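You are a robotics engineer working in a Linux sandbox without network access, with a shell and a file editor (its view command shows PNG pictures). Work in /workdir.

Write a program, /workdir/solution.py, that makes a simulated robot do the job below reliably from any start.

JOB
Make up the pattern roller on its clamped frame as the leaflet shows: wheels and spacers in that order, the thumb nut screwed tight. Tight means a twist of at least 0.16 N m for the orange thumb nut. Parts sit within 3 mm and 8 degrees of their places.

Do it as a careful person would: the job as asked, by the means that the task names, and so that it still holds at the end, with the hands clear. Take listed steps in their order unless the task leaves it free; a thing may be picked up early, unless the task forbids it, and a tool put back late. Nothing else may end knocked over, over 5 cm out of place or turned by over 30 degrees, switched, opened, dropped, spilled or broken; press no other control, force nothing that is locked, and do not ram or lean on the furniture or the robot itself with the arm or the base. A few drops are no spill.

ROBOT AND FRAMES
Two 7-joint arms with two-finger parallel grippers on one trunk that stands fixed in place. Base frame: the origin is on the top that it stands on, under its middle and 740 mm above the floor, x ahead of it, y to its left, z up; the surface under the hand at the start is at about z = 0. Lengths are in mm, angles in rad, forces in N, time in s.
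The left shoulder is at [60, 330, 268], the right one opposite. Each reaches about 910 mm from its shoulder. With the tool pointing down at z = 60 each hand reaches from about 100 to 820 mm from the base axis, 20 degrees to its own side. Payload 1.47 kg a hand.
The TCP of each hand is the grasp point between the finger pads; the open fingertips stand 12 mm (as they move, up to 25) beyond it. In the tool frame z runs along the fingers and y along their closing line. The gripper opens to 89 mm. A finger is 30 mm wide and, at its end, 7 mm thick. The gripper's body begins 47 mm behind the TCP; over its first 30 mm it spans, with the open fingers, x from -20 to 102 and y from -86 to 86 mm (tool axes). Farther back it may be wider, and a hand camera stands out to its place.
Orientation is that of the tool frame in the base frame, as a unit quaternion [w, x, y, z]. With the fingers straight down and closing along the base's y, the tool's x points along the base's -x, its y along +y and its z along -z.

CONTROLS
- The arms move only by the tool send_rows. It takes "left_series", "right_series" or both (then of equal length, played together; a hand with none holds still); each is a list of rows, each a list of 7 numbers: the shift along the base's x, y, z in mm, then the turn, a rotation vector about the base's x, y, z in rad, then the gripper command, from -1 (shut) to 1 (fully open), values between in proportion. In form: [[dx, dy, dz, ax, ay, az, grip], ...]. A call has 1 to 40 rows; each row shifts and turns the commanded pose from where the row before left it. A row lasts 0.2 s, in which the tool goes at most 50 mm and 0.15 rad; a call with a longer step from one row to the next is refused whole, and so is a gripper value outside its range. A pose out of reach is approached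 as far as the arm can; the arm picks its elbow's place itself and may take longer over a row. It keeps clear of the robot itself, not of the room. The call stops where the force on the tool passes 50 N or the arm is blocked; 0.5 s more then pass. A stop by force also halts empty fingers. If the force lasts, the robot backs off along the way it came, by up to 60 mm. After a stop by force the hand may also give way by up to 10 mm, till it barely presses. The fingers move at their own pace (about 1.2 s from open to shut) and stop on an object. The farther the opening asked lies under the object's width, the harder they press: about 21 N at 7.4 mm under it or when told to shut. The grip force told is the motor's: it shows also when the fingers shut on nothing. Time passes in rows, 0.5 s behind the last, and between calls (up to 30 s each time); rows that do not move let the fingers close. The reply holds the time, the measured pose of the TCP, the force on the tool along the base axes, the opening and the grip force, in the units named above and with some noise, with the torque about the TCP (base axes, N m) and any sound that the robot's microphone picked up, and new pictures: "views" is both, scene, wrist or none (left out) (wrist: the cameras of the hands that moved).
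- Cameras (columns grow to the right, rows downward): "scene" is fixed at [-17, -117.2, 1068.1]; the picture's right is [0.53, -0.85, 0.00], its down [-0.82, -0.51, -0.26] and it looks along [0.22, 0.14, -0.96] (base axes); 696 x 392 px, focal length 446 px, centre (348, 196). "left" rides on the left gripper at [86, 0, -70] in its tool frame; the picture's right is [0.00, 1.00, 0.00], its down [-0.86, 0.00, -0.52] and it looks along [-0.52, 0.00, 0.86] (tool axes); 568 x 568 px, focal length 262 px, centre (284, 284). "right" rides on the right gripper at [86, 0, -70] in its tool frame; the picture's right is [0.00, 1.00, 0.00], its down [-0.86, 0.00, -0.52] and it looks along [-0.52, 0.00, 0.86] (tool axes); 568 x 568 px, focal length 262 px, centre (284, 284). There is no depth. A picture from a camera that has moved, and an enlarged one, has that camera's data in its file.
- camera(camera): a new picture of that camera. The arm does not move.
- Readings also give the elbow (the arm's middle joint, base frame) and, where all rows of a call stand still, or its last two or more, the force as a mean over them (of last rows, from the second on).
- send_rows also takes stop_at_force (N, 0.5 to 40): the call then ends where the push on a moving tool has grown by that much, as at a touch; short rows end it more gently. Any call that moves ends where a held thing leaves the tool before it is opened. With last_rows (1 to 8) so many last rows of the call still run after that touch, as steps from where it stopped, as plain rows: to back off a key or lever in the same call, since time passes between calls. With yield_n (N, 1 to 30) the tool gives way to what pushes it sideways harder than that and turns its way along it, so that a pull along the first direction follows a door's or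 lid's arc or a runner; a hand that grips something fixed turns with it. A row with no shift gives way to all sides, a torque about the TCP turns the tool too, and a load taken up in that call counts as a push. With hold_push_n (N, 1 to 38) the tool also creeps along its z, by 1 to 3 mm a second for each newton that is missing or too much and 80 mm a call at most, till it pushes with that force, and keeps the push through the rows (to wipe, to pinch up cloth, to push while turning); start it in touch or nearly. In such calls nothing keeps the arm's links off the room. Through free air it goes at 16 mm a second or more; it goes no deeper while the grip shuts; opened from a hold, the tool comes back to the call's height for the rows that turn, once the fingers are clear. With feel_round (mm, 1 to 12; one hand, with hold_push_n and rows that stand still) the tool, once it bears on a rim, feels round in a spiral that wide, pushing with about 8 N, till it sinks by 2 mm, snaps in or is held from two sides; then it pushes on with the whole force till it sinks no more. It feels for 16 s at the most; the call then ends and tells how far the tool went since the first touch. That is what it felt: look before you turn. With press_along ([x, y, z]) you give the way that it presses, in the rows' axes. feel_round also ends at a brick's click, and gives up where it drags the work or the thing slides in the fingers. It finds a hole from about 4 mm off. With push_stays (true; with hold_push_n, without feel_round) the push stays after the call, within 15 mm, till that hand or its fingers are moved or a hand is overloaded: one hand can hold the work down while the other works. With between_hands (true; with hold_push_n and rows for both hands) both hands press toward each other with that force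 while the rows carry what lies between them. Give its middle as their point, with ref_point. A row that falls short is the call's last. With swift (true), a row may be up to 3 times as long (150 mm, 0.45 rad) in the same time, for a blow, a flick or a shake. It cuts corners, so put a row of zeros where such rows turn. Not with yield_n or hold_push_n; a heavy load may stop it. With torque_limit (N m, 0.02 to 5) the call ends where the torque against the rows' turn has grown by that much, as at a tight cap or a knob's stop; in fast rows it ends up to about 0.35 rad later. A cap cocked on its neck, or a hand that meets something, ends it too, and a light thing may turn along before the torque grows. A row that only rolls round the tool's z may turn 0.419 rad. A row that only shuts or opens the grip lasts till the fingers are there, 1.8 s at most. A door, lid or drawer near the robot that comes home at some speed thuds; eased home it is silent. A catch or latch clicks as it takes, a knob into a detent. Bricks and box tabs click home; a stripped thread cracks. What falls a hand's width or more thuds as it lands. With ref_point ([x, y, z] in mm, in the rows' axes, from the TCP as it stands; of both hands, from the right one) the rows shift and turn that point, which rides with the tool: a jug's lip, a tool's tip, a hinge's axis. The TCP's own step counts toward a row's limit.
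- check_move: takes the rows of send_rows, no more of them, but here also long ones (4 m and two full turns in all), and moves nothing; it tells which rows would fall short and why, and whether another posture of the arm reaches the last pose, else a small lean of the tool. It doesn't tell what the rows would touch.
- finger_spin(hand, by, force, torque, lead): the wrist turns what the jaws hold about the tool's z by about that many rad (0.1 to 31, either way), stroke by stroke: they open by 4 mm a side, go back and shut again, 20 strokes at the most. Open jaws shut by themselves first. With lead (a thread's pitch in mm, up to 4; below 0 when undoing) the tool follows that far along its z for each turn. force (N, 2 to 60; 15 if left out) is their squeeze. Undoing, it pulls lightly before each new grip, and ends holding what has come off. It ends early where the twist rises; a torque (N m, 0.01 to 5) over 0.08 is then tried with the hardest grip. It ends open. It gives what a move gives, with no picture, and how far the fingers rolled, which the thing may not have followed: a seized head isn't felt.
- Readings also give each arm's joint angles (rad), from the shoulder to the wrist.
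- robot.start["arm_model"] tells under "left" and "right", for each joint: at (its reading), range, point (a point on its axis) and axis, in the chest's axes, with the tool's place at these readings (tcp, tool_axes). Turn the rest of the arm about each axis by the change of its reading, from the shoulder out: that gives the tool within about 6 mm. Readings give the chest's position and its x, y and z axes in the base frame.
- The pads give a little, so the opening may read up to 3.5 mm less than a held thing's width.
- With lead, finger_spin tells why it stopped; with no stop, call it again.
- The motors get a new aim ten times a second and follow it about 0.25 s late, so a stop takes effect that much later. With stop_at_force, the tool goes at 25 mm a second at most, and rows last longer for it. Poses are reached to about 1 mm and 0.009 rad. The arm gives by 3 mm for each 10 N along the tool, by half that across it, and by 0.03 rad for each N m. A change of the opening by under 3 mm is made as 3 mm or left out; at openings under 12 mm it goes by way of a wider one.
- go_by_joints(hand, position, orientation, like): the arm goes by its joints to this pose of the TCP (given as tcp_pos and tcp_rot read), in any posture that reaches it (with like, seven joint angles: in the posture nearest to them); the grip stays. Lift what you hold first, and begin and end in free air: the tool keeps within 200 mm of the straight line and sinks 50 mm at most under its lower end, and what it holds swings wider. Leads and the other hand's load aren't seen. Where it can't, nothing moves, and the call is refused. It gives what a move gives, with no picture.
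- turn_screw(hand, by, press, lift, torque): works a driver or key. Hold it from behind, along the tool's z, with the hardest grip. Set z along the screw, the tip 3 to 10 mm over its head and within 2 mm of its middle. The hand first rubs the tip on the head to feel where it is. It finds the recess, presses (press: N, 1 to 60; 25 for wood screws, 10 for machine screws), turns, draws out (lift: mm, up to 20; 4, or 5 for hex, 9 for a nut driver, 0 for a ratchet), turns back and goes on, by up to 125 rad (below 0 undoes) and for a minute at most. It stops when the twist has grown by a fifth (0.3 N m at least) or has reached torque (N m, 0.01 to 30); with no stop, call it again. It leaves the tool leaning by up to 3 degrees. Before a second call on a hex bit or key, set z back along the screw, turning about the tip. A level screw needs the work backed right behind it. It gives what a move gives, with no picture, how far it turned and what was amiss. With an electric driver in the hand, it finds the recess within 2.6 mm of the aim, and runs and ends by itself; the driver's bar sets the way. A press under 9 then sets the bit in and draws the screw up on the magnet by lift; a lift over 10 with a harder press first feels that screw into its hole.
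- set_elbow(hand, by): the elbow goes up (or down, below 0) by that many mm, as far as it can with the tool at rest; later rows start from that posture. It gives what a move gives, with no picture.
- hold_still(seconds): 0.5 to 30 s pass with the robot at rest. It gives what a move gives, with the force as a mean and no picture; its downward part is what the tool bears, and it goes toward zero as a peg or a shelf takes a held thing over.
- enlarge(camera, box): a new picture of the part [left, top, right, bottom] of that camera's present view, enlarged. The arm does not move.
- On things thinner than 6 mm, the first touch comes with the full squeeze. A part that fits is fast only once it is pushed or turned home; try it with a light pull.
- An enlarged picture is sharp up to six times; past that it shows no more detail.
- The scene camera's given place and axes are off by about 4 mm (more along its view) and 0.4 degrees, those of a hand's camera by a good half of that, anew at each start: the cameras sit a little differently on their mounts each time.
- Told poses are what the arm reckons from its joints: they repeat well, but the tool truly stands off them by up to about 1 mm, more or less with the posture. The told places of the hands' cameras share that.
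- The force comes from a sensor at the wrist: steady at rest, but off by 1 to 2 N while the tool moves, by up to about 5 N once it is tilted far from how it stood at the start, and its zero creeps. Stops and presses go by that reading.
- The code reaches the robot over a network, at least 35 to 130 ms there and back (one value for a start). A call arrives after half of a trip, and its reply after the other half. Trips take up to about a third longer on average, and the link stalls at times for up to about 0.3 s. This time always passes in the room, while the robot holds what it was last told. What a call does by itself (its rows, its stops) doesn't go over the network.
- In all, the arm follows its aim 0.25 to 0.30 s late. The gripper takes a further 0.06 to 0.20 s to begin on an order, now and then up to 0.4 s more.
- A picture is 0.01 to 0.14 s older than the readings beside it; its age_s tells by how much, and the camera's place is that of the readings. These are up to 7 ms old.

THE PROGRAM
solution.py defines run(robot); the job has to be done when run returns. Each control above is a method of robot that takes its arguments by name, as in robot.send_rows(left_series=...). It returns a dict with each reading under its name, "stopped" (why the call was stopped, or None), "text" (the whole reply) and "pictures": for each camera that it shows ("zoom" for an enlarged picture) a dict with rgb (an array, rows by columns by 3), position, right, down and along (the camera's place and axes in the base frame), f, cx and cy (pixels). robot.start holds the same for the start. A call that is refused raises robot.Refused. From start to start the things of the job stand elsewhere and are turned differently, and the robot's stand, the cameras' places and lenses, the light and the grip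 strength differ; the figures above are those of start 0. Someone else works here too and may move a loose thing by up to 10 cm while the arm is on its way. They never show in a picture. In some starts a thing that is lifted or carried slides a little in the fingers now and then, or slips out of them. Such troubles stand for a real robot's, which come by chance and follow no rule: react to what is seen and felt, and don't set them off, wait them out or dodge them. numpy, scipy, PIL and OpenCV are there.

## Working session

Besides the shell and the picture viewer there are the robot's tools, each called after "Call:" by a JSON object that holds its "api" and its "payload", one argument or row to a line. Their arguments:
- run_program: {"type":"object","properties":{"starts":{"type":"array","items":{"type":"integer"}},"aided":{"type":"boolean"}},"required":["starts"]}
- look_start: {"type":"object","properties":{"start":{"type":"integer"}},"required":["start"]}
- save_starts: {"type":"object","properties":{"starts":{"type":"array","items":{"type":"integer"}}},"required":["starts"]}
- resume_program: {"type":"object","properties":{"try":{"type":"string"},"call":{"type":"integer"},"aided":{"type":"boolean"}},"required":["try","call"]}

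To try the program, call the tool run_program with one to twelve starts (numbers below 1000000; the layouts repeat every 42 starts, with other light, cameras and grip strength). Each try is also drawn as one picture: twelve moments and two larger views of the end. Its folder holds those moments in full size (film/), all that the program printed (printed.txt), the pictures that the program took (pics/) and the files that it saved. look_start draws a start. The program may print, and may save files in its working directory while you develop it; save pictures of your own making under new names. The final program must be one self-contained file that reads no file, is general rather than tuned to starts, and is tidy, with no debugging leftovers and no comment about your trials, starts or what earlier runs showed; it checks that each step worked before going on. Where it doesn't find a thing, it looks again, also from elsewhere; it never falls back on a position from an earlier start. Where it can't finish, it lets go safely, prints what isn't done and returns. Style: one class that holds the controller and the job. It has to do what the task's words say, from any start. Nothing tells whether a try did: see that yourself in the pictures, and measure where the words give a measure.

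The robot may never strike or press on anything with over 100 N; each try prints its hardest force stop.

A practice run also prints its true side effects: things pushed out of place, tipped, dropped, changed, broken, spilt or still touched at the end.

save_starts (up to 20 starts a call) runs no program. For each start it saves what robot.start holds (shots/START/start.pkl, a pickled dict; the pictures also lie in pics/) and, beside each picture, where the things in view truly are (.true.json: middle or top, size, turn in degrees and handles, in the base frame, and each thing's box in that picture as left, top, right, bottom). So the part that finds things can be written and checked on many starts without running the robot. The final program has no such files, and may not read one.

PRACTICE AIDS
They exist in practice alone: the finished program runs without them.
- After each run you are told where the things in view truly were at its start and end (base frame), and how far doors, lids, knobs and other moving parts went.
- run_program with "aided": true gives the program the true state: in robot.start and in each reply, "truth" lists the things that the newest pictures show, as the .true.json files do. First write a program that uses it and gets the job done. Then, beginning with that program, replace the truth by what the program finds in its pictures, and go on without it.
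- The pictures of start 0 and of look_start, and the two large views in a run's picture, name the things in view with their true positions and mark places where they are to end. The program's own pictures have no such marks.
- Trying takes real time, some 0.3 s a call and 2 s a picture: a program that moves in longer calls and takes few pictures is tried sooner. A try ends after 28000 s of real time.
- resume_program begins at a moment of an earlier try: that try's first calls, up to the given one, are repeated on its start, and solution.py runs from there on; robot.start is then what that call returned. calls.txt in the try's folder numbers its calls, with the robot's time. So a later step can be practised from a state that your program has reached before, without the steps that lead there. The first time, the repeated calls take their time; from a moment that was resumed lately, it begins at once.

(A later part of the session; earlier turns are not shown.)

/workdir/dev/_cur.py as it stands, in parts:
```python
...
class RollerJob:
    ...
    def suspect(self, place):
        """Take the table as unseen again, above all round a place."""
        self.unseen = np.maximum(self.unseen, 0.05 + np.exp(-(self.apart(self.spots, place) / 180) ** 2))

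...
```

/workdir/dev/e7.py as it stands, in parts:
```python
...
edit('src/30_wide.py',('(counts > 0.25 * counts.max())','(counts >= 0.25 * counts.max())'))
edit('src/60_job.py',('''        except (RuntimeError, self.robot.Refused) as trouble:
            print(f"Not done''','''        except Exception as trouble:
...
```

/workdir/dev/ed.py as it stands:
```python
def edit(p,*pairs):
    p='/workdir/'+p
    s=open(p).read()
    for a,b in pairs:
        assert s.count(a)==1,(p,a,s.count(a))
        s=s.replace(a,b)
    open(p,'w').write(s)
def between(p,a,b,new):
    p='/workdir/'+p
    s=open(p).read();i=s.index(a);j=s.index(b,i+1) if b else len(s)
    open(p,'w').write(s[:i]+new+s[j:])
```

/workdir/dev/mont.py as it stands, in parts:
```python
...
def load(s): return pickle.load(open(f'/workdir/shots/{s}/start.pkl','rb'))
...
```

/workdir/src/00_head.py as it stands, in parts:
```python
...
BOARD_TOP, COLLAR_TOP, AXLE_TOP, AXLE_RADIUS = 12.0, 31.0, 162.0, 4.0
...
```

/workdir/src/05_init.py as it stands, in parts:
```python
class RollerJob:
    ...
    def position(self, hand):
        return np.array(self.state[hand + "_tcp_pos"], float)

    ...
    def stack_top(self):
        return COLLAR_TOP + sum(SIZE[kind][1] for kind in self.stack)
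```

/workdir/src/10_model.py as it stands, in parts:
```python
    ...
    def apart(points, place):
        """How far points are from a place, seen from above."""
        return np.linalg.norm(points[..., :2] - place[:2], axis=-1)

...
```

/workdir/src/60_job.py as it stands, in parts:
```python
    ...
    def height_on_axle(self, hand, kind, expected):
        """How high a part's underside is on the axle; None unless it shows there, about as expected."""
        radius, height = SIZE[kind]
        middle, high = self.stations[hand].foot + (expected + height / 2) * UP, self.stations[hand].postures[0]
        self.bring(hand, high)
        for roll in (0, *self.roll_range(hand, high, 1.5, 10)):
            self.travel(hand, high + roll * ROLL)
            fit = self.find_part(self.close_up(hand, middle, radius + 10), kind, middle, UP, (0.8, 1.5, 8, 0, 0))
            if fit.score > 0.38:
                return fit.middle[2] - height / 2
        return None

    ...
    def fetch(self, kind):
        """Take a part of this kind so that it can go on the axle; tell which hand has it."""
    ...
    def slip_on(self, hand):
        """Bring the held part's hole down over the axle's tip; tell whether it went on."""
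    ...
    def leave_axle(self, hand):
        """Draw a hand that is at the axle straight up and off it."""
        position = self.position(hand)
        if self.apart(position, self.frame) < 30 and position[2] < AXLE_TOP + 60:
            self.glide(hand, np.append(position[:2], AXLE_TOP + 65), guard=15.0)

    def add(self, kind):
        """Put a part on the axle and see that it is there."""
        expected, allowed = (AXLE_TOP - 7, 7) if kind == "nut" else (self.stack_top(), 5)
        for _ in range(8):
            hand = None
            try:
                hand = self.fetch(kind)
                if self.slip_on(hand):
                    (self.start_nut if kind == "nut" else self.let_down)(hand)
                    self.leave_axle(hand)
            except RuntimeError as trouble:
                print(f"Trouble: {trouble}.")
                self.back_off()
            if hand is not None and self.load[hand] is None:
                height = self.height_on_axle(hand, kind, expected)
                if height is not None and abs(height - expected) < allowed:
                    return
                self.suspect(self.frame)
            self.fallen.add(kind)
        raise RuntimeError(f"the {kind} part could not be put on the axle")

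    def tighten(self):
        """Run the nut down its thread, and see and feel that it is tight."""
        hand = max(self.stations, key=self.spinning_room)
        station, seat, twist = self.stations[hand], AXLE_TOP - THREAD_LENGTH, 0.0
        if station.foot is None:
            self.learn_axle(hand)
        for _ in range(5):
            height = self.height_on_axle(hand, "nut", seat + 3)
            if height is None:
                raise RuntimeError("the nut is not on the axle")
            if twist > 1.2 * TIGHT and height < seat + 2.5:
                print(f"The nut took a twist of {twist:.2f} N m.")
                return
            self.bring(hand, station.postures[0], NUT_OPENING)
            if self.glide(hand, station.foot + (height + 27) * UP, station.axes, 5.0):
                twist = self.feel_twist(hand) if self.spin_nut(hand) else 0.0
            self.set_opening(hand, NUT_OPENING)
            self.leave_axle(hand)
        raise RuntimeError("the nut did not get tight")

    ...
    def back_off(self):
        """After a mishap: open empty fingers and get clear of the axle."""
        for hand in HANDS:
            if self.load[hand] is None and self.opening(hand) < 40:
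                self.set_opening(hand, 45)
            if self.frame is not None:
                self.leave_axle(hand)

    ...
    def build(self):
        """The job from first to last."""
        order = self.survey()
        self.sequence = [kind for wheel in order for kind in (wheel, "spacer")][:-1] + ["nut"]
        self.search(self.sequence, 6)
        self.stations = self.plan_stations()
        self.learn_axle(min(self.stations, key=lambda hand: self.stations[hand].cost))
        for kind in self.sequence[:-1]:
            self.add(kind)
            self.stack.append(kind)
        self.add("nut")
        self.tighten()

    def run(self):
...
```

```bash
cd /workdir && cat src/20_plans* src/50_survey*
```

```text
    # ------------------------------------------------------------------ choosing postures

    def choose_rest(self, hand):
        """The raised posture in which an arm waits: turned outwards, off the walls and the axle."""
        turns, leans = (grid.ravel() for grid in np.meshgrid(np.arange(-2.0, 2.01, 0.2), (0.0, 0.2, 0.4)))
        postures = PARKED + np.outer(turns, np.eye(7)[0]) + np.outer(leans, np.eye(7)[1])
        room = self.clearance(hand, postures, FULL_OPENING, self.fixtures(), other=PARKED)
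        outwards = 0.4 * np.sign(self.arm[hand].shoulder[1])
        merit = np.minimum(room, 28) - 8 * np.abs(turns - outwards) - 20 * leans
        if self.frame is not None:
            middles, radii, link = self.body(hand, postures, FULL_OPENING)
            aside = self.apart(middles, self.frame) - radii
            merit += 0.3 * np.minimum(aside[:, link == 2].min(1), 140)
        return postures[np.argmax(merit)]

    @staticmethod
    def crowding(free, room):
        """The cost of paths with so much clearance at their points; the first point needs more."""
        least = np.minimum(free.min(1), free[:, 0] - 8)
        return np.where(least > -3, 3 * np.maximum(1 - least / room, 0) ** 2, np.inf)

    def choose(self, hand, paths, axes, costs, opening, solids, room=12.0):
        """The best of several straight tool paths, with the postures along it; None if none will do.

        paths holds a few points for each candidate, axes its tool axes and costs what speaks
        against it.  Less than room round the arm costs extra.
        """
        swings = (0, 0.3, -0.3, 0.6, -0.6, 0.9, -0.9, 1.3, -1.3, 1.7, -1.7, 2.2, -2.2)
        crowded = self.crowding(self.hand_room(paths, axes, opening, solids), room)
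        index, swing, branch = (grid.ravel() for grid in np.meshgrid(
            np.flatnonzero(np.isfinite(crowded + costs)), swings, (1, -1)))
        reached = np.isfinite(self.solve(hand, paths[index, -1], axes[index], swing, branch)[:, 0])
        index, swing, branch = index[reached], swing[reached], branch[reached]
        postures = self.solve(hand, paths[index], axes[index, None], swing[:, None], branch[:, None])
        limits = self.arm[hand].limits
        slack = np.minimum(postures - limits[:, 0], limits[:, 1] - postures).min(1)
        costs = (costs[index] + 0.5 * np.abs(swing) + 0.5 * (branch < 0) + 2 * np.maximum(0.35 - slack, 0).sum(1)
                 + 3 * np.maximum(0.8 - postures[..., 3], 0).max(1) + np.ptp(postures, axis=1).max(1) ** 2
                 + 0.05 * np.abs(postures[:, 0] - self.posture(hand)).sum(1))
        bounds = costs + crowded[index]
        order = np.argsort(bounds)[:min(np.isfinite(bounds).sum(), 2400)]
        other, best = self.rest[self.partner(hand)], None
        for first in range(0, len(order), 40):
            batch = order[first:first + 40]
            if best is not None and bounds[batch[0]] > best.cost:
                break
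            free = self.clearance(hand, postures[batch].reshape(-1, 7), opening, solids, at_work=True, other=other)
            totals = costs[batch] + self.crowding(free.reshape(len(batch), -1), room)
            pick = batch[np.argmin(totals)]
            if totals.min() < (np.inf if best is None else best.cost):
                best = Record(hand=hand, cost=totals.min(), index=index[pick], axes=axes[index[pick]],
                              path=paths[index[pick]], postures=postures[pick], opening=opening)
        return best

    def tilt_in_hand(self, part, axes):
        """By how much a tool with these axes is tilted against one that takes a part squarely."""
        tilt = np.arctan2(axes[..., 0] @ part.up, -axes[..., 2] @ part.up) - np.mean(TILTS)
        return np.mean(TILTS) + (self.wrapped(tilt) if part.kind == "nut" else self.wrapped(2 * tilt) / 2)

    def grasps(self, part, plain):
        """Ways of taking a part: plain ones from straight above, or slanted ones.

        For each: the tool's axes, the part's middle in these axes, the way from the grasp back
        to where the approach begins, and what speaks against it.
        """
        (radius, height), rise = SIZE[part.kind], self.rise(part.kind, part.up[2])
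        top = rise + height / 2 * abs(part.up[2])
        if plain:
            heading = np.arange(48) * np.pi / 24
            tilt, lean, side, slant = np.zeros((4, len(heading)))
            gap, length = tilt + (4.5 if part.kind == "nut" else 2.5), tilt + 65
        else:
            heading, tilt, lean, side, slant, gap, length = self.random.uniform(
                (0, TILTS[0], -0.3, -12, -1, -4, 20), (2 * np.pi, TILTS[1], 0.3, 12, 2, top - 6, 150), (9000, 7)).T
            lean = np.sign(lean) * np.maximum(np.abs(lean) - 0.1, 0)
            slant, gap, length = np.clip(slant, 0, 1), np.maximum(gap, 2.5), np.maximum(length, 60)
            if abs(part.up[2]) < 1:
                heading, lean = np.arctan2(part.up[1], part.up[0]) + np.pi * (heading > np.pi), 0 * lean
        axes = self.pointing(heading, tilt) @ self.turned(0, lean)
        up = axes[:, 2]
        crossing = gap + FINGER_HALF_WIDTH * np.abs(up[:, 0]) + side * up[:, 0] + (radius + 12) * np.abs(up[:, 1])
        middles = np.outer(side, (1, 0, 0)) + self.finger_reach(2 * radius) * UP + (rise - crossing)[:, None] * up
        depth = top - crossing - radius * np.abs(up[:, 1])
        back = length[:, None] * (np.outer(1 - slant, UP) - slant[:, None] * axes[:, :, 2])
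        held = self.tilt_in_hand(part, axes)
        costs = (np.abs(tilt) + 5 * np.abs(lean) + 0.3 * np.maximum(8 - depth, 0) + 0.002 * length
                 + 4 * np.maximum(np.abs(held - np.clip(held, *TILTS)) - 0.3, 0))
        sight = np.einsum("nji,nj->ni", axes, -back) + middles - LENS
        usable = ((depth > 4) & (np.abs(middles[:, 0]) < FINGER_HALF_WIDTH)
                  & (np.abs(np.arctan2(-sight[:, 0], sight[:, 2]) - 0.4) < 0.45))
        return axes[usable], middles[usable], back[usable], costs[usable]

    def lay_downs(self, load):
        """Ways of putting a held part down as nearly flat as may be, told as grasps are."""
        best = np.clip(load.tilt, *TILTS)
        heading, tilt = np.tile(np.arange(24) * np.pi / 12, 3), best * np.repeat((1, 0.85, 0.7), 24)
        axes = self.pointing(heading, tilt)
        up = axes[:, 2]
        tip = self.finger_reach(2 * SIZE[load.kind][0]) * UP
        rise = np.maximum(self.rise(load.kind, np.cos(load.tilt - tilt)),
                          2 + FINGER_HALF_WIDTH * np.abs(up[:, 0]) + up @ (load.middle - tip))
        return axes, load.middle - rise[:, None] * up, np.tile(65 * UP, (len(up), 1)), 5 * np.abs(tilt - best)

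    def plan_reach(self, hand, place, grasps, opening, solids):
        """The best of these grasps for a hand at a place."""
        axes, points, back, costs = grasps
        ends = place - np.einsum("nij,nj->ni", axes, points)
        paths = ends[:, None] + back[:, None] * np.array([[1.0], [0.7], [0.4], [0.15], [0.0]])
        for failed in self.failures:
            if failed.hand == hand and np.linalg.norm(failed.place - place) < 15:
                costs = costs + 6 * np.exp(-np.sum((axes - failed.axes) ** 2, (1, 2)) / 0.2)
        near = [solid for solid in solids if self.distances(place[None], [solid])[0] < 700]
        plan = self.choose(hand, paths, axes, costs, opening, near)
        if plan is not None:
            plan.place = place
        return plan

    def plan_grasp(self, part, slanted_too=True):
        """The best way to take a part; plain, with a hand that reaches the axle, if possible."""
        solids = self.obstacles(part)
        ways = [(True, 26, 0.0), (True, 14, 0.8)] * bool(part.up[2] == 1) + [(False, 14, RELAY_COST)] * slanted_too
        best = None
        for plain, spare, extra in ways:
            if best is not None and best.total < extra + 0.4:
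                break
            grasps = self.grasps(part, plain)
            for hand in HANDS:
                plan = self.plan_reach(hand, part.middle, grasps, 2 * SIZE[part.kind][0] + spare, solids)
                if plan is not None:
                    plan.part, plan.up, plan.direct = part, part.up, plain and hand in self.stations
                    plan.total = plan.cost + (extra + self.stations[hand].cost if plan.direct else RELAY_COST)
                    best = plan if best is None or plan.total < best.total else best
        return best

    def plan_stations(self):
        """For each hand that can work at the axle, its best posture there."""
        headings = np.arange(24) * np.pi / 12
        heights = AXLE_TOP + np.array([65, 20, -PALM + 12])
        paths = np.tile(np.array([*self.frame[:2], 0]) + np.outer(heights, UP), (len(headings), 1, 1))
        plans = [self.choose(hand, paths, self.pointing(headings), 0 * headings, 70.0, self.fixtures(), 25.0)
                 for hand in HANDS]
        plans = [plan for plan in plans if plan is not None]
        if not plans:
            raise RuntimeError("neither hand reaches the axle")
        least = min(plan.cost for plan in plans)
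        return {plan.hand: Record(postures=plan.postures, axes=plan.axes, cost=plan.cost - least, foot=None)
                for plan in plans if plan.cost < least + 2}

    def plan_relay(self, hand):
        """How to set the held part down at a free place from which it can be taken plainly."""
        load = self.load[hand]
        solids = self.obstacles()
        room = self.distances(self.spots[:, None] + np.outer((15, 150, 300), UP), solids + self.pedestals()).min(1)
        strain = {name: np.abs(self.apart(self.spots, self.arm[name].shoulder) - 450) for name in HANDS}
        onwards = np.min([strain[name] + 50 * station.cost for name, station in self.stations.items()], 0)
        costs = (3 * np.maximum(110 - room, 0) + np.maximum(strain[hand], 120) + np.maximum(onwards, 120)
                 + 300 * self.unseen + 2 * np.maximum(140 - self.spots[:, 0], 0)
                 + 0.2 * self.apart(self.spots, self.frame))
        costs[(room < 45) | (self.table_margin(self.spots) < 70)] = np.inf
        for failed in self.failures:
            costs += 500 * (self.apart(self.spots, failed.place) < 60)
        best, least = None, 6.0
        for rank in range(14):
            spot = self.spots[np.argmin(costs)]
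            if np.isinf(costs.min()) or least < 1 + 0.3 * rank:
                break
            costs[self.apart(self.spots, spot) < 70] = np.inf
            plan = self.plan_reach(hand, spot, self.lay_downs(load), 2 * SIZE[load.kind][0] + 14, solids)
            if plan is not None and plan.cost < least:
                onward = self.plan_grasp(self.lying_at(load.kind, spot, 0.0), False)
                if onward is not None and onward.direct and onward.total < min(RELAY_COST - 0.3, least - plan.cost):
                    best, least = plan, plan.cost + onward.total
        if best is None:
            raise RuntimeError("there is no free place to set a part down")
        return best

    def table_margin(self, points):
        """How far inside the table's edges points lie."""
        local = (points @ self.turned(2, self.table.yaw))[..., :2]
        return np.minimum(local - self.table.low, self.table.high - local).min(-1)
    # ------------------------------------------------------------------ looking round

    def survey(self):
        """Find the frame, the leaflet and the parts; tell the order in which the wheels go on."""
        self.views = [self.view_of(picture, camera) for camera, picture in self.robot.start["pictures"].items()]
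        self.find_fixtures()
        for hand in HANDS:
            self.park(hand)
        self.views += [self.look(camera) for camera in self.mount]
        for _ in range(10):
            before = self.frame
            self.find_fixtures()
            if self.table is None:
                points = self.spots
                weights = np.prod([1 - 0.8 * self.coverage(view, points) for view in self.views], 0)
            elif len(self.views) < 7 or before is None or np.linalg.norm((self.frame - before) * (1, 1, 150)) > 15:
                points, weights = self.placed(self.frame, (68, 0, 30) + self.ring(24) * (150, 80, 0)), np.ones(24)
            elif self.read_order() is None:
                points = self.placed(self.leaflet, self.on_sheet(WHEEL_PICTURES) - (0, 15, 0))
                weights = self.random.uniform(size=len(points))
            else:
                break
            self.views.append(self.look_at(points, weights))
        else:
            raise RuntimeError("the frame and the leaflet's steps could not be made out")
        self.spots = self.spots[self.table_margin(self.spots) > 0]
        self.unseen = np.ones(len(self.spots))
        for view in self.views:
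            self.note_parts(view)
        return self.read_order()

    def find_fixtures(self):
        """Fit the frame, the leaflet and the table to all the survey's pictures so far."""
        for camera in self.mount:
            self.learn_table_colour(camera)
        fits = (self.find_frame(), self.find_leaflet())
        self.frame, self.leaflet = (pose if score > 0.33 else None for pose, score in fits)
        self.table = None if self.frame is None or self.leaflet is None else self.find_table()
        self.rest = {hand: self.choose_rest(hand) for hand in HANDS}

    def coverage(self, view, points):
        """For each point, the chance that a small thing there would be noticed in a view."""
        grain = np.linalg.norm(points - view.position, axis=-1) / view.f
        return self.in_sight(view, points, self.fixtures()) * np.clip(1.3 - grain / 3.5, 0, 0.97)

    def look_at(self, points, weights):
        """Bring a hand's camera to where it shows the most of some weighted points, and look."""
        points = points[self.random.choice(len(points), 400, p=weights / weights.sum())]
        lowest = 250 if self.table is not None else SHEET_HEIGHT + 50
        choices = []
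        for hand in HANDS:
            heading, tilt, distance, swing = self.random.uniform(
                (0, -0.3, 180, -0.6), (2 * np.pi, 1.0, 520, 0.6), (len(points), 4)).T
            axes = self.pointing(heading, tilt)
            places = points - distance[:, None] * (axes @ (-0.2, 0, 1)) - axes @ (70, 0, 0)
            postures = self.solve(hand, places, axes, swing)
            postures = postures[np.isfinite(postures[:, 0]) & (places[:, 2] > lowest)]
            free = self.clearance(hand, postures, self.opening(hand), self.fixtures(), self.load[hand],
                                  other=self.rest[self.partner(hand)])
            choices += [(self.coverage(self.view_from(hand, posture), points).mean()
                         * np.exp(-0.02 * np.abs(posture - self.posture(hand)).sum()), hand, posture)
                        for posture in postures[free > 35]]
        if not choices:
            raise RuntimeError("there is no room to look from")
        _, hand, posture = max(choices, key=lambda choice: choice[0])
        self.bring(hand, posture)
        return self.look(hand)

    def search(self, kinds, looks):
        """Look over the table until parts of these kinds are known; tell whether they are."""
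        def known():
            return all(sum(part.kind == kind for part in self.parts) >= kinds.count(kind) for kind in kinds)

        for camera in [*self.mount] + [None] * looks:
            if not known():
                self.note_parts(self.look(camera) if camera else self.look_at(self.spots + 10 * UP, self.unseen + 1e-4))
        return known()

    def suspect(self, place):
        """Take the table as unseen again, above all round a place."""
        self.unseen = np.maximum(self.unseen, 0.05 + np.exp(-(self.apart(self.spots, place) / 180) ** 2))

    # ------------------------------------------------------------------ the loose parts

    @staticmethod
    def lying_at(kind, place, error):
        """A part that lies flat on a place, known to within an error."""
        return Record(kind=kind, middle=place + SIZE[kind][1] / 2 * UP, up=UP, error=error)

    def silhouette(self, view, kind, middle, extra=0.0):
        """The outline in pixels that a part has when it lies flat with its middle at a point."""
        radius, height = SIZE[kind]
        rims = middle + np.vstack([(radius + extra) * self.ring(16) + side * height / 2 * UP for side in (-1, 1)])
        return cv2.convexHull(self.project(view, rims).astype(np.float32))

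    def blobs(self, view, colour):
        """The compact patches of a colour in a picture: their outlines, areas and middles."""
        mask = cv2.morphologyEx(self.masks(view)[colour].astype(np.uint8), cv2.MORPH_CLOSE, np.ones((3, 3)))
        for contour in cv2.findContours(mask, cv2.RETR_EXTERNAL, cv2.CHAIN_APPROX_SIMPLE)[0]:
            corners = contour + np.array([(0.5, 0), (0, 0.5), (-0.5, 0), (0, -0.5)])
            outline = cv2.convexHull(corners.reshape(-1, 2).astype(np.float32))
            moments = cv2.moments(outline)
            if 25 < moments["m00"] < 2.5 * cv2.contourArea(contour):
                yield outline, moments["m00"], np.array([moments["m10"], moments["m01"]]) / moments["m00"]

    def as_part(self, view, kind, blob, solids):
        """A patch of colour as a part, if size and shape agree; one that fell may look otherwise."""
        (radius, height), (outline, area, pixel) = SIZE[kind], blob
        floors, enough = ((0, BOARD_TOP), 0.35) if kind in self.fallen else ((0,), 0.5)
        for floor in floors:
            middle = self.at_height(view, pixel, floor + height / 2)
            distance = np.linalg.norm(middle - view.position)
            if distance > 4 * view.f or self.table_margin(middle) < 0:
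                return None
            expected = self.silhouette(view, kind, middle)
            shared = cv2.intersectConvexConvex(outline, expected)[0]
            match = shared / (area + cv2.contourArea(expected) - shared)
            if (match > enough and self.in_sight(view, middle + height / 2 * UP, solids)[0]
                    and self.distances(middle[None], solids + self.pedestals())[0] > 0):
                return Record(kind=kind, middle=middle, up=UP, error=2 + 0.012 * distance + 1.5 * radius * (1 - match))
        return None

    def spot_parts(self, view):
        """The loose parts that a picture shows, but for places where closer looks found none."""
        solids = self.fixtures()
        found = [self.as_part(view, kind, blob, solids)
                 for kind, colour in (*zip(SIZE, SIZE), ("spacer", "black"), ("spacer", "grey"))
                 for blob in self.blobs(view, colour)]
        found = [part for part in found if part is not None
                 and sum(np.linalg.norm(miss - part.middle) < 20 for miss in self.misses) < 2]
        found.sort(key=lambda part: part.error)
        return [part for rank, part in enumerate(found)
                if all(np.linalg.norm(other.middle - part.middle) > 18 for other in found[:rank])]

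    def is_gone(self, view, part):
        """Whether a picture clearly shows that a part is not where it was."""
        region = np.zeros(view.rgb.shape[:2], np.uint8)
        if self.coverage(view, part.middle + (SIZE[part.kind][0] + part.error) * self.ring(8)).min() < 0.5:
            return False
        cv2.fillConvexPoly(region, self.silhouette(view, part.kind, part.middle, part.error).astype(np.int32), 1)
        coloured = self.masks(view)[part.kind][region > 0].sum()
        return coloured < 0.25 * cv2.contourArea(self.silhouette(view, part.kind, part.middle))

    def note_parts(self, view):
        """Bring the list of loose parts up to date with a picture."""
        found, kept = self.spot_parts(view), []
        for part in sorted(self.parts, key=lambda part: part.error):
            apart = [np.linalg.norm(other.middle - part.middle) - other.error - part.error
                     if other.kind == part.kind else np.inf for other in found]
            if min(apart, default=np.inf) < SIZE[part.kind][0]:
                again = found.pop(np.argmin(apart))
                if again.error < part.error or min(apart) > 0:
                    part.middle, part.up, part.error = again.middle, again.up, again.error
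            elif self.is_gone(view, part):
                self.suspect(part.middle)
                continue
            kept.append(part)
        self.parts = kept + found
        self.unseen *= 1 - self.coverage(view, self.spots + 10 * UP)
```

```bash
cd /workdir && cat src/30_wide* src/40_close*; cat dev/mk.py; cat dev/sm.py; cat dev/ed.py
```

```text
    # ------------------------------------------------------------------ pictures

    def view_of(self, picture, camera):
        """A picture with its camera's pose, corrected by what is known of the mount."""
        axes = np.array([picture["right"], picture["down"], picture["along"]], float).T
        view = Record(camera=camera, rgb=picture["rgb"], f=picture["f"], masks=None,
                      centre=np.array([picture["cx"], picture["cy"]]) - 0.5,
                      half=np.array(picture["rgb"].shape[1::-1]) / 2,
                      told=(np.array(picture["position"], float), axes), robot=self.robot_spheres())
        view.position, view.axes = self.corrected(view, self.mount[camera])
        return view

    def lens_of(self, hand):
        """A hand's camera as it is told to sit on the tool."""
        view, axes = self.view_of(self.robot.start["pictures"][hand], hand), self.axes(hand)
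        view.told = ((view.told[0] - self.position(hand)) @ axes, axes.T @ view.told[1])
        return view

    def view_from(self, hand, posture):
        """The view, without a picture, that a hand's camera has in a posture."""
        lens = self.lens[hand]
        origins, axes = self.links(hand, posture)
        middles, radii, _ = self.body(hand, posture, self.opening(hand))
        place, turn = self.corrected(lens, self.mount[hand])
        return Record(camera=hand, f=lens.f, centre=lens.centre, half=lens.half, robot=(middles[0], radii),
                      position=origins[0, 7] + axes[0, 7] @ place, axes=axes[0, 7] @ turn)

    def look(self, camera):
        return self.view_of(self.call("camera", camera=camera)["pictures"][camera], camera)

    @staticmethod
    def corrected(view, mount):
        """Place and axes of a camera that is shifted and turned by mount in its own axes."""
        position, axes = view.told
        return position + axes @ mount[:3], axes @ Rotation.from_rotvec(mount[3:]).as_matrix()

    @staticmethod
    def project(view, points):
        """Pixel coordinates of points; those behind the camera land far outside the picture."""
        local = (np.asarray(points, float) - view.position) @ view.axes
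        pixels = view.centre + view.f * local[..., :2] / np.maximum(local[..., 2:], 1.0)
        return np.where(local[..., 2:] > 1.0, pixels, -1e4)

    @staticmethod
    def at_height(view, pixels, height):
        """Where the rays through pixels meet a level plane."""
        flat = (np.asarray(pixels, float) - view.centre) / view.f
        rays = np.concatenate([flat, np.ones_like(flat[..., :1])], -1) @ view.axes.T
        return view.position + rays * (height - view.position[2]) / np.minimum(rays[..., 2:], -1e-3)

    def sample(self, view, image, points):
        """Values of an image where points appear in it, NaN outside."""
        pixels = self.project(view, points).astype(np.float32)
        grid = pixels.reshape(-1, pixels.shape[-2], 2)
        values = cv2.remap(image, grid, None, cv2.INTER_LINEAR, borderValue=(np.nan,) * 4)
        return values.reshape(pixels.shape[:-1] + image.shape[2:])

    @staticmethod
    def shades(view):
        """Per pixel: log of red over green, log of green over blue, brightest channel."""
        smooth = cv2.GaussianBlur(view.rgb.astype(np.float32), (0, 0), 0.8) + 2.0
        red, green, blue = np.log(smooth).transpose(2, 0, 1)
        return red - green, green - blue, smooth.max(2)

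    def learn_table_colour(self, camera):
        """Take the commonest beige on the table's plane as this camera's colour reference."""
        grid = self.lattice(np.arange(0, 700, 6.0), np.arange(-450, 450, 6.0))
        found = np.concatenate([
            self.sample(view, cv2.blur(np.dstack(self.shades(view)), (5, 5)), grid).reshape(-1, 3)
            for view in self.views if view.camera == camera])
        found = found[found[:, 2] > 60]
        counts, reds, yellows = np.histogram2d(found[:, 0], found[:, 1], (40, 50), ((-0.16, 0.24), (-0.08, 0.42)))
        counts = cv2.GaussianBlur(counts, (0, 0), 1.5)
        peaks = np.argwhere((counts == cv2.dilate(counts, np.ones((7, 7)))) & (counts >= 0.25 * counts.max()))
        red, yellow = peaks[np.argmax(peaks[:, 1])]
        self.table_colour[camera] = (reds[red] + 0.005, yellows[yellow] + 0.005)

    def masks(self, view):
        """Which pixels have the colour of what, judged against the table top."""
        if view.masks is None:
            red, yellow, light = self.shades(view)
            red, yellow = red - self.table_colour[view.camera][0], yellow - self.table_colour[view.camera][1]
            beige = (np.abs(red) < 0.06) & (np.abs(yellow) < 0.07) & (light > 55)
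            usual = np.median(light[beige]) if beige.sum() > 200 else 130.0
            weight = (beige & (light > 0.6 * usual)).astype(np.float32)
            around = (cv2.blur(weight * light, (101, 101)) + 0.02 * usual) / (cv2.blur(weight, (101, 101)) + 0.02)
            level = light / around
            golden = red + 0.15 * yellow > 0.23
            view.masks = {
                "table": beige & (level > 0.6),
                "paper": (np.abs(red) < 0.1) & (yellow < -0.06) & (yellow > -0.3) & (level > 1.0),
                "wood": (red > 0.15) & (red < 0.36) & (yellow > 0.0) & (yellow < 0.4) & (level > 0.3),
                "olive": (red > -0.2) & (yellow > 0.4) & ~golden,
                "red": (red > 0.55) & (yellow < 0.1),
                "nut": (red > 0.36) & (red < 0.8) & (yellow > 0.1),
                "yellow": (red < 0.35) & (yellow > 0.7) & golden,
                "green": (red < -0.35) & (yellow > 0.15),
                "blue": (red < -0.22) & (yellow < -0.35),
                "black": (np.abs(red) < 0.2) & (yellow > -0.45) & (yellow < 0.2) & (level < 0.42),
                "grey": (np.abs(red) < 0.13) & (yellow > -0.45) & (yellow < -0.06) & (level < 0.72),
            }
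            view.masks["spacer"] = view.masks["black"] | view.masks["grey"]
            view.masks["wheel"] = np.any([view.masks[wheel] for wheel in WHEELS], 0)
        return view.masks

    def evidence(self, views, colour, points, blur):
        """The share of the views that show a colour at each of the points."""
        total, count = 0.0, 0.0
        for view in views:
            mask = cv2.GaussianBlur(self.masks(view)[colour].astype(np.float32), (0, 0), blur)
            values = self.sample(view, mask, points)
            total, count = total + np.nan_to_num(values), count + np.isfinite(values)
        return total / np.maximum(count, 1)

    # ------------------------------------------------------------------ the fixed things

    @staticmethod
    def on_sheet(places):
        """Places on the leaflet's sheet as points in the leaflet's axes."""
        across, up = np.asarray(places, float).T
        return np.stack([across, up * np.sin(SHEET_LEAN), up * np.cos(SHEET_LEAN)], -1)

    def find_pattern(self, pattern):
        """Pose and score of a thing, given as rows of (colour, weight, points at one height)."""
        step, reach = 6.0, 50
        xs, ys = np.arange(-300, 1200, step), np.arange(-900, 900, step)
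        maps = [weight / len(points) * self.evidence(self.views, colour, self.lattice(xs, ys, points[0][2]), 1.5)
                for colour, weight, points in pattern]
        best = (-np.inf, None)
        for yaw in np.arange(0, 2 * np.pi, 0.05):
            score = 0.0
            for layer, (_, _, points) in zip(maps, pattern):
                for i, j in np.rint(self.placed((0, 0, yaw), points)[:, :2] / step).astype(int) + reach:
                    score = score + layer[i:len(xs) - 2 * reach + i, j:len(ys) - 2 * reach + j]
            i, j = np.unravel_index(np.argmax(score), score.shape)
            best = max(best, (score[i, j], (xs[i + reach], ys[j + reach], yaw)))
        layers = [(view, 0.3 if view.camera == "scene" else 1.0, {
            colour: cv2.GaussianBlur(self.masks(view)[colour].astype(np.float32), (0, 0), 2.0)
            for colour, _, _ in pattern}) for view in self.views]

        def misfit(pose):
            return -sum(
                trust * weight * np.nan_to_num(self.sample(view, images[colour], self.placed(pose, points))).mean()
                for view, trust, images in layers for colour, weight, points in pattern)

        simplex = np.array(best[1]) + np.vstack([np.zeros(3), np.diag([6, 6, 0.04])])
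        fit = minimize(misfit, best[1], method="Nelder-Mead",
                       options={"initial_simplex": simplex, "xatol": 0.2, "fatol": 1e-3, "maxfev": 120})
        return fit.x, best[0] / sum(weight for _, weight, _ in pattern if weight > 0)

    def find_frame(self):
        """The clamp by its wooden board and post and the roller's olive handle."""
        along = np.arange(-30, 171, 20)
        return self.find_pattern((
            ("wood", 1.0, [(x, y, 12) for x in along for y in (-29, 29)] + [(-39, y, 12) for y in (-15, 0, 15)] * 2),
            ("wood", -0.7, [(x, y, 3) for x in along[:7] for y in (-45, 45)] + [(-54, y, 3) for y in (-20, 0, 20)] * 2),
            ("olive", 1.0, [(x, 0, 93) for x in (82, 92, 102, 112, 122, 180)]),
            ("olive", -0.3, [(x, 0, 93) for x in (45, 55, 65)]),
            ("wood", 0.5, [(x, y, 116) for x in (142, 154) for y in (-12, 0, 12)])))

    def find_leaflet(self):
        """The leaflet by its white sheet and the layout of the pictures on it."""
        rows = (("wheel", 1.0, (-65, -45, 133, 153), 233), ("wheel", 1.0, (-63, -43, 137, 157), 147),
                ("wheel", 0.5, (-62, 64, 88), 52), ("olive", 1.0, (-10, 10, 135, 160, 185), 48),
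                ("olive", 0.3, (-150, -125), 222), ("paper", 0.5, (-195, -110, 10, 110, 195), 20),
                ("paper", 0.3, (-195, -110, -10, 90, 195), 135), ("paper", 0.2, (60, 120, 190), 285),
                ("paper", -0.3, (-180, -90, 0, 90, 180), -12))
        return self.find_pattern([(colour, weight, self.on_sheet([(u, up) for u in across]))
                                  for colour, weight, across, up in rows])

    def read_order(self):
        """The wheels in the order of the leaflet's steps, or None while that is not clear."""
        patch = np.array([(u, v) for u in range(-16, 17, 4) for v in range(-9, 10, 3)])
        points = np.array([self.placed(self.leaflet, self.on_sheet(patch + place)) for place in WHEEL_PICTURES])
        seen = np.array([self.evidence(self.views, wheel, points, 0.5).mean(1) for wheel in WHEELS])
        order = seen.argmax(0)
        clear = len(set(order)) == len(WHEELS) and np.all(seen.max(0) > 0.08 + 0.7 * seen.sum(0))
        return [WHEELS[i] for i in order] if clear else None

    def find_table(self):
        """The table top: its yaw, with y towards the wall behind the leaflet, and its extent."""
        grid = self.lattice(np.arange(-500, 1400, 6.0), np.arange(-1100, 1100, 6.0))
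        top = (self.evidence(self.views, "table", grid, 2.0) > 0.3).astype(np.uint8)
        top = cv2.morphologyEx(top, cv2.MORPH_OPEN, np.ones((9, 9)))
        _, labels, stats, _ = cv2.connectedComponentsWithStats(cv2.dilate(top, np.ones((7, 7))))
        points = grid[(labels == 1 + np.argmax(stats[1:, 4])) & (top > 0)]
        ahead = self.frame[2] + np.pi * (np.cos(self.frame[2] - self.leaflet[2]) < 0)
        behind_leaflet = self.placed((0, 0, -ahead), self.placed(self.leaflet, (0, 200, 0)))[1]
        edges = np.arange(behind_leaflet, behind_leaflet + 500, 2.0)
        best = (0.0, ahead, behind_leaflet + 50)
        for yaw in ahead + np.arange(-0.12, 0.121, 0.01):
            depths = np.sort(self.placed((0, 0, -yaw), points)[:, 1])
            before, at, beyond = (np.searchsorted(depths, edges + shift) for shift in (-18, 0, 18))
            fall = (at - before) - (beyond - at)
            best = max(best, (fall.max(), yaw, edges[np.argmax(fall)]))
        _, yaw, wall = best
        feet = self.placed((0, 0, -yaw), [self.arm[hand].shoulder for hand in HANDS])[:, :2]
        low, high = np.percentile(self.placed((0, 0, -yaw), points)[:, :2], (0.5, 99.5), axis=0)
        return Record(yaw=yaw, low=np.minimum(low, feet.min(0) - 100),
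                      high=np.maximum((high[0], wall), feet.max(0) + (100, 140)))
    # ------------------------------------------------------------------ close looks

    def close_up(self, hand, point, radius):
        """An enlarged picture of what a hand's camera sees round a point."""
        view = self.view_from(hand, self.posture(hand))
        half = np.clip(1.15 * radius * view.f / ((point - view.position) @ view.axes[:, 2]), 45, 200)
        middle = np.clip(self.project(view, point), half, 2 * view.half - half)
        box = np.rint(np.hstack([middle - half, middle + half])).astype(int).tolist()
        return self.view_of(self.call("enlarge", camera=hand, box=box)["pictures"]["zoom"], hand)

    def edge_strength(self, view, gradients, lines):
        """How well sets of lines in space (set, line, point) lie on the edges of a picture."""
        pixels = self.project(view, lines)
        along = np.diff(pixels, axis=2).reshape(len(lines), -1, 2)
        along /= np.linalg.norm(along, axis=-1, keepdims=True) + 1e-9
        middles = (pixels[:, :, 1:] + pixels[:, :, :-1]).reshape(len(lines), -1, 2).astype(np.float32) / 2
        by_x, by_y = (cv2.remap(gradient, middles, None, cv2.INTER_LINEAR) for gradient in gradients)
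        across = np.linalg.norm(by_x * along[..., 1:] - by_y * along[..., :1], axis=-1)
        lengthwise = np.linalg.norm(by_x * along[..., :1] + by_y * along[..., 1:], axis=-1)
        return (np.maximum(across - lengthwise, 0) / (across + 0.08)).mean(1)

    def fit_outline(self, view, outline, spread, point):
        """The values, within spread of zero, that lay outline(values) best on a picture's edges.

        Random trials close in on them while the picture is blurred less and less.  Their score
        is told too.
        """
        scale = view.f / np.linalg.norm(point - view.position)
        image = np.log(view.rgb.astype(np.float32) + 12)
        trials = self.random.uniform(-1, 1, (6000, len(spread))) * spread
        for blur in (0.6, 0.6, 0.5, 0.5, 0.4, 0.4, 0.3, 0.3, 0.25, 0.2, 0.2, 0.2, 0.2):
            sigma = max(blur * scale, 1.0)
            smooth = cv2.GaussianBlur(image, (0, 0), sigma)
            gradients = [cv2.Sobel(smooth, -1, *order, scale=sigma / 3) for order in ((1, 0), (0, 1))]
            scores = self.edge_strength(view, gradients, outline(trials))
            best = trials[np.argsort(-scores)[:int(100 * blur)]]
            picks = self.random.integers(0, len(best), (3, 600))
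            trials = np.vstack([best, best[picks[0] // 2] + 0.6 * (best[picks[1]] - best[picks[2]])
                                + self.random.normal(0, blur ** 2 / 16, (600, len(spread))) * spread])
            trials = np.clip(trials, -spread, spread)
        return best[0], scores.max()

    @staticmethod
    def arcs(edges, phase=0.0):
        """Points along arcs round the z axis, given as in EDGES; phase turns their lobes."""
        radius, lobes, height, first, last = np.array(edges, float).T[:, :, None]
        angles = first + (last - first) * np.linspace(0, 1, 17)
        radii = radius + lobes * np.cos(8 * angles - phase)
        return np.stack([radii * np.cos(angles), radii * np.sin(angles), height + 0 * radii], -1)

    @staticmethod
    def facing(view, point, up=UP):
        """Axes at a point with z along up and x towards the camera."""
        sideways = np.cross(up, view.position - point)
        sideways /= np.linalg.norm(sideways)
        return np.array([np.cross(sideways, up), sideways, up]).T

    def find_tip(self, view, guess, spread):
        """Where a close-up shows the axle's tip, taken to be as high as guess, and the score."""
        rounds = self.arcs(((3.05, 0, 0, -3.14, 0), (3.05, 0, 0, 0, 3.14), (AXLE_RADIUS, 0, -THREAD_LENGTH, -1.2, 1.2)))
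        sides = [np.linspace((0, y, -2.5), (0, y, -24), 17) for y in (-AXLE_RADIUS, AXLE_RADIUS)]
        lines = guess + np.vstack([rounds, sides]) @ self.facing(view, guess).T
        shift, score = self.fit_outline(view, lambda shifts: lines + shifts[:, None, None], spread * (1 - UP), guess)
        return guess + shift, score

    def find_part(self, view, kind, middle, up, spread):
        """A part's pose in a close-up: its middle, its axis, and the score.

        spread tells how far it may be from the guess: towards the camera, sideways, along its
        axis, and leaning towards the camera and sideways.
        """
        height = SIZE[kind][1]
        side = np.sign(up @ (view.position - middle))
        axes = self.facing(view, middle, side * up)
        edges = EDGES["overturned nut" if kind == "nut" and side < 0 else kind]

        def turns(values):
            return axes @ self.turned(1, values[..., 3]) @ self.turned(0, values[..., 4])

        def outline(values):
            lines = self.arcs(edges, values[:, 5, None, None]) - height / 2 * UP
            return lines @ turns(values)[:, None].swapaxes(2, 3) + (middle + values[:, :3] @ axes.T)[:, None, None]

        values, score = self.fit_outline(view, outline, np.append(spread, 4.0 * (kind == "nut")), middle)
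        return Record(middle=middle + axes @ values[:3], up=side * turns(values)[:, 2], score=score)

    def find_fallen(self, view, part):
        """The pose of a part that may stand on its rim, be overturned, or lean or lie on something."""
        kind, pixel = part.kind, self.project(view, part.middle)
        solids = self.obstacles(part)
        propped = self.distances(part.middle[None], solids)[0] < SIZE[kind][0] + 12
        leans = [(0.0, 1), (np.pi / 2, 12)] + [(0.45, 6), (1.05, 8)] * bool(propped)
        ups = np.vstack([np.sin(lean) * self.ring(count) + np.cos(lean) * UP for lean, count in leans])
        ups = np.vstack([ups, -ups[ups[:, 2] > 0.1]])
        if kind != "nut":
            ups = ups[ups @ (view.position - part.middle) > 0]
        heights = self.rise(kind, ups[:, 2]) + propped * BOARD_TOP / 2
        fits = [self.find_part(view, kind, self.at_height(view, pixel, height), up, (6, 6, 6, 0.35, 0.35))
                for height, up in zip(heights, ups)]
        fits = [self.find_part(view, kind, fit.middle, fit.up, (3, 3, 3, 0.1, 0.1))
                for fit in sorted(fits, key=lambda fit: -fit.score)[:4]]
        best = max(fits, key=lambda fit: fit.score)
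        if abs(best.up[2]) > (0.99 if propped else 0.7):
            best.up = np.sign(best.up[2]) * UP
        rise, floors = self.rise(kind, best.up[2]), np.array([0.0, BOARD_TOP, SIZE["red"][1]])
        middles = np.array([self.at_height(view, self.project(view, best.middle), floor + rise) for floor in floors])
        middles = middles[(floors == 0) | (self.distances(middles - rise * UP, solids) < 0)]
        best.middle = middles[np.argmin(np.abs(middles[:, 2] - best.middle[2]))]
        return best

    def refine_frame(self, view):
        """Turn the frame's model about the axle until the board's edges fit a picture."""
        (middle, _, _), (length, width, half), _ = FRAME_SOLIDS[0]
        lines = np.array([np.linspace((middle + start * length, side * width, 2 * half),
                                      (middle + end * length, side * width, 2 * half), 17)
                          for side in (-1, 1) for start, end in ((-0.9, 0), (0, 0.9))])

        def outline(turns):
            return lines @ self.turned(2, self.frame[2] + turns).swapaxes(2, 3) + [*self.frame[:2], 0]

        turn, score = self.fit_outline(view, outline, np.array([0.08]), np.array([*self.frame[:2], 0]))
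        if score > 0.25:
            self.frame[2] += turn[0]
import glob,sys
def source(): return ''.join(open(f).read()+('\n' if i and not open(f).read().endswith('\n\n') and f!=sorted(glob.glob('/workdir/src/[0-9]*.py'))[-1] else '') for i,f in enumerate(sorted(glob.glob('/workdir/src/[0-9]*.py'))))
if __name__=='__main__':
    s=source()
    for extra in sys.argv[1:]: s+='\n\n'+open(f'/workdir/dev/{extra}.py').read()
    compile(s,'solution.py','exec')
    open('/workdir/solution.py','w').write(s)
    print(len(s.splitlines()),'lines')
import sys,re,glob,numpy as np
for pat in sys.argv[1:]:
  for d in sorted(glob.glob(f'/workdir/runs/{pat}*')):
    print('=====',d.split('/')[-1]);n=0;routes=0
    for l in open(d+'/log.txt'):
        l=re.sub(r' +',' ',l.replace('array','').replace('np.float64','')).strip()
        m=re.match(r'(\d+) ',l)
        if m: n=int(m.group(1))
        show=False
        f=re.search(r' F \[([^\]]*)\]',l)
        if f and np.linalg.norm(eval(f.group(1)))>8: show=True
        if any(k in l for k in('RAISED','out of reach','feel_round','sound','pick [] False','] False','(False')) : show=True
        if 'feel_round' in l and 'sank' in l: show=False
        pass
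        if l.startswith('## route') and 'None' in l: routes+=1
        if 'height_on_axle' in l and 'None' in l: show=True
        if 'stopped' in l and not any(k in l for k in("'stop_at_force': 9.0","'stop_at_force': 8.0} [ 0. 0. -",'twist at the wrist',"'stop_at_force': 4.0","'stop_at_force': 3.0",'feel_round')): show=True
        if l.startswith('## find_part'):
            s=re.search(r'\), ([\d.]+), .guess',l)
            if s and float(s.group(1))<0.46: show=True
        if show: print(n,l.replace("'stop_at_force'",'g').replace("'stopped': 'stopped in",'').replace('the force on the tool changed by as much as was asked; the commanded pose now lies on','F').replace("hand out of reach, approached as far as the arm can",'SHORT')[:230])
    print('calls',n,'failed routes',routes)
def edit(p,*pairs):
    p='/workdir/'+p
    s=open(p).read()
    for a,b in pairs:
        assert s.count(a)==1,(p,a,s.count(a))
        s=s.replace(a,b)
    open(p,'w').write(s)
def between(p,a,b,new):
    p='/workdir/'+p
    s=open(p).read();i=s.index(a);j=s.index(b,i+1) if b else len(s)
    open(p,'w').write(s[:i]+new+s[j:])
```

```bash
cd /workdir && cp -r src dev/src_before_recheck && python3 - <<'E'
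import sys; sys.path.insert(0,'dev')
from ed import *
between('src/60_job.py','    def add(self, kind):','    def tighten(self):','''    def shows_on_axle(self, kind):
        """Whether the next part is seen on the axle at its height, by the nearer hand that knows the axle."""
        expected, allowed = (AXLE_TOP - 7, 7) if kind == "nut" else (self.stack_top(), 6)
        hand = min((hand for hand, station in self.stations.items() if station.foot is not None),
                   key=lambda hand: self.apart(self.position(hand), self.frame))
        height = self.height_on_axle(hand, kind, expected)
        return height is not None and abs(height - expected) < allowed

    def add(self, kind):
        """Put a part on the axle and see that it is there."""
        for _ in range(8):
            try:
                hand = self.fetch(kind)
                if self.slip_on(hand):
                    (self.start_nut if kind == "nut" else self.let_down)(hand)
                    self.leave_axle(hand)
            except RuntimeError as trouble:
                print(f"Trouble: {trouble}.")
                self.back_off()
            if not any(self.load.values()):
                if self.shows_on_axle(kind):
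                    return
                self.suspect(self.frame)
            self.fallen.add(kind)
        raise RuntimeError(f"the {kind} part could not be put on the axle")

''')
edit('src/60_job.py',('''                raise RuntimeError("the nut is not on the axle")
''','''                self.add("nut")
                continue
'''),('if fit.score > 0.38:','if fit.score > 0.36:'))
E
cat dev/trace.py; python3 dev/mk.py trace
```

```text
import time, pickle
np.set_printoptions(precision=2,suppress=True,linewidth=200)
LOG=open('log.txt','w')
def log(*a):
    print(*a,file=LOG,flush=True)
_call=RollerJob.call
def call(self,control,**k):
    self.ncall=getattr(self,'ncall',0)+1
    try: r=_call(self,control,**k)
    except self.robot.Refused as e:
        log(self.ncall,control,'REFUSED',e);raise
    h=k.get('hand') or ('left' if 'left_series' in k else 'right' if 'right_series' in k else None)
    extra={a:b for a,b in r.items() if a not in('text','pictures','truth','chest position','chest axes','t') and not a.startswith(('left_','right_')) and 'joints allow' not in a and b is not None}
    opts={a:b for a,b in k.items() if not a.endswith('series') and a not in('hand','position','orientation','like')}
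    if h and 'left_tcp_pos' in r:
        aim=np.sum(k[h+'_series'],0)[[0,1,2,5]] if h+'_series' in k else ''
        dq=round(np.abs(np.array(k['like'])-r[h+'_joint angles']).max(),2) if 'like' in k else ''
        log(self.ncall,r['t'],control,h[0],opts,aim,dq,'->',self.position(h),'F',r[h+'_force'],'Tz',r[h+'_ft_torque'][2],'w',r[h+'_gripper_width'],r[h+'_grip_force'],str(extra)[:400] if extra else '')
    else:
        self.npic=getattr(self,'npic',0)+1
        log(self.ncall,control,opts,str(extra)[:200] if extra else '')
    if 'truth' in r:
        self.truth=r['truth'];seen=self.__dict__.setdefault('seen',{})
        for t in self.truth:
            if 'spacer' in t['name']: continue
            c=np.array(t['centre']);old=seen.get(t['name'],c);seen[t['name']]=c
            if np.linalg.norm(c-old)>4 and abs(c[2]-old[2])<2: log('## MOVED',t['name'],old,c)
    return r
RollerJob.call=call
def wrap(name,show=lambda r,s,a:r):
    f=getattr(RollerJob,name)
    def g(self,*a,**k):
        t=time.process_time()
        try: r=f(self,*a,**k)
        except Exception as e:
            log('##',name,'RAISED',repr(e));raise
        log('##',name,[x for x in a if isinstance(x,str)] or [x.kind for x in a if hasattr(x,'kind')],show(r,self,a),f'{time.process_time()-t:.1f}s')
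        return r
    setattr(RollerJob,name,g)
def showplan(p,*_): return None if p is None else f"{p.hand} cost {p.cost:.1f} {getattr(p,'direct','')} at {p.place} tilt {np.arcsin(p.axes[2,0]):.2f} lean {np.arcsin(p.axes[2,1]):.2f} head {np.arctan2(p.axes[1,0],p.axes[0,0]):.2f} open {p.opening} q {p.postures[0]}"
def truths(s,kind):
    return [(t['centre'],t['tilt']) for t in getattr(s,'truth',[]) if {'black':'spacer','orange':'nut'}.get(t['name'].split()[0],t['name'].split()[0])==kind]
wrap('plan_grasp',showplan);wrap('plan_relay',showplan);wrap('find_tip');wrap('pick');wrap('slip_on');wrap('height_on_axle');wrap('spin_nut');wrap('feel_twist');wrap('spinning_room');wrap('roll_range');wrap('look_at',lambda *a:'')
wrap('route',lambda r,*_:r and len(r))
wrap('find_part',lambda r,s,a:(r.middle,r.up,round(float(r.score),2),'guess',a[2],truths(s,a[1])))
_ff=RollerJob.find_fallen
def ff(self,*a):
    global LOG
    keep=LOG;LOG=open('/dev/null','w')
    try: return _ff(self,*a)
    finally: LOG=keep
RollerJob.find_fallen=ff
wrap('find_fallen',lambda r,s,a:(r.middle,r.up,round(float(r.score),2),'guess',a[1].middle,truths(s,a[1].kind)))
wrap('find_frame');wrap('find_leaflet');wrap('refine_frame',lambda r,s,a:s.frame);wrap('survey')
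wrap('inspect_load',lambda r,s,a:(r,s.load[a[0]]))
wrap('note_parts',lambda r,s,a:(a[0].camera,' '.join(f'{p.kind}({p.middle[0]:.0f},{p.middle[1]:.0f})~{p.error:.0f}' for p in s.parts),round(s.unseen.sum())))
wrap('learn_axle',lambda r,s,a:(s.stations[a[0]].foot,s.mount[a[0]][:3],s.mount[a[0]][3:]*1000))
def checkpoint(name):
    f=getattr(RollerJob,name)
    def g(self,*a,**k):
        d={x:y for x,y in self.__dict__.items() if x not in('robot','state')}
        d['views']=[]
        d['lens']={h:Record(**{**v.__dict__,'rgb':None}) for h,v in d['lens'].items()}
        pickle.dump(d,open(f'state_{getattr(self,"ncall",0)}.pkl','wb'));log('== checkpoint',getattr(self,'ncall',0),name,a)
        return f(self,*a,**k)
    setattr(RollerJob,name,g)
_build=RollerJob.build
def build(self):
    try: _build(self)
    except Exception:
        import traceback;log(traceback.format_exc());raise
RollerJob.build=build
checkpoint('add');checkpoint('tighten')
def restore(robot,path):
    j=RollerJob.__new__(RollerJob);j.__dict__.update(pickle.load(open(path,'rb')));j.robot=robot;j.state=robot.start
    return j
1677 lines
```

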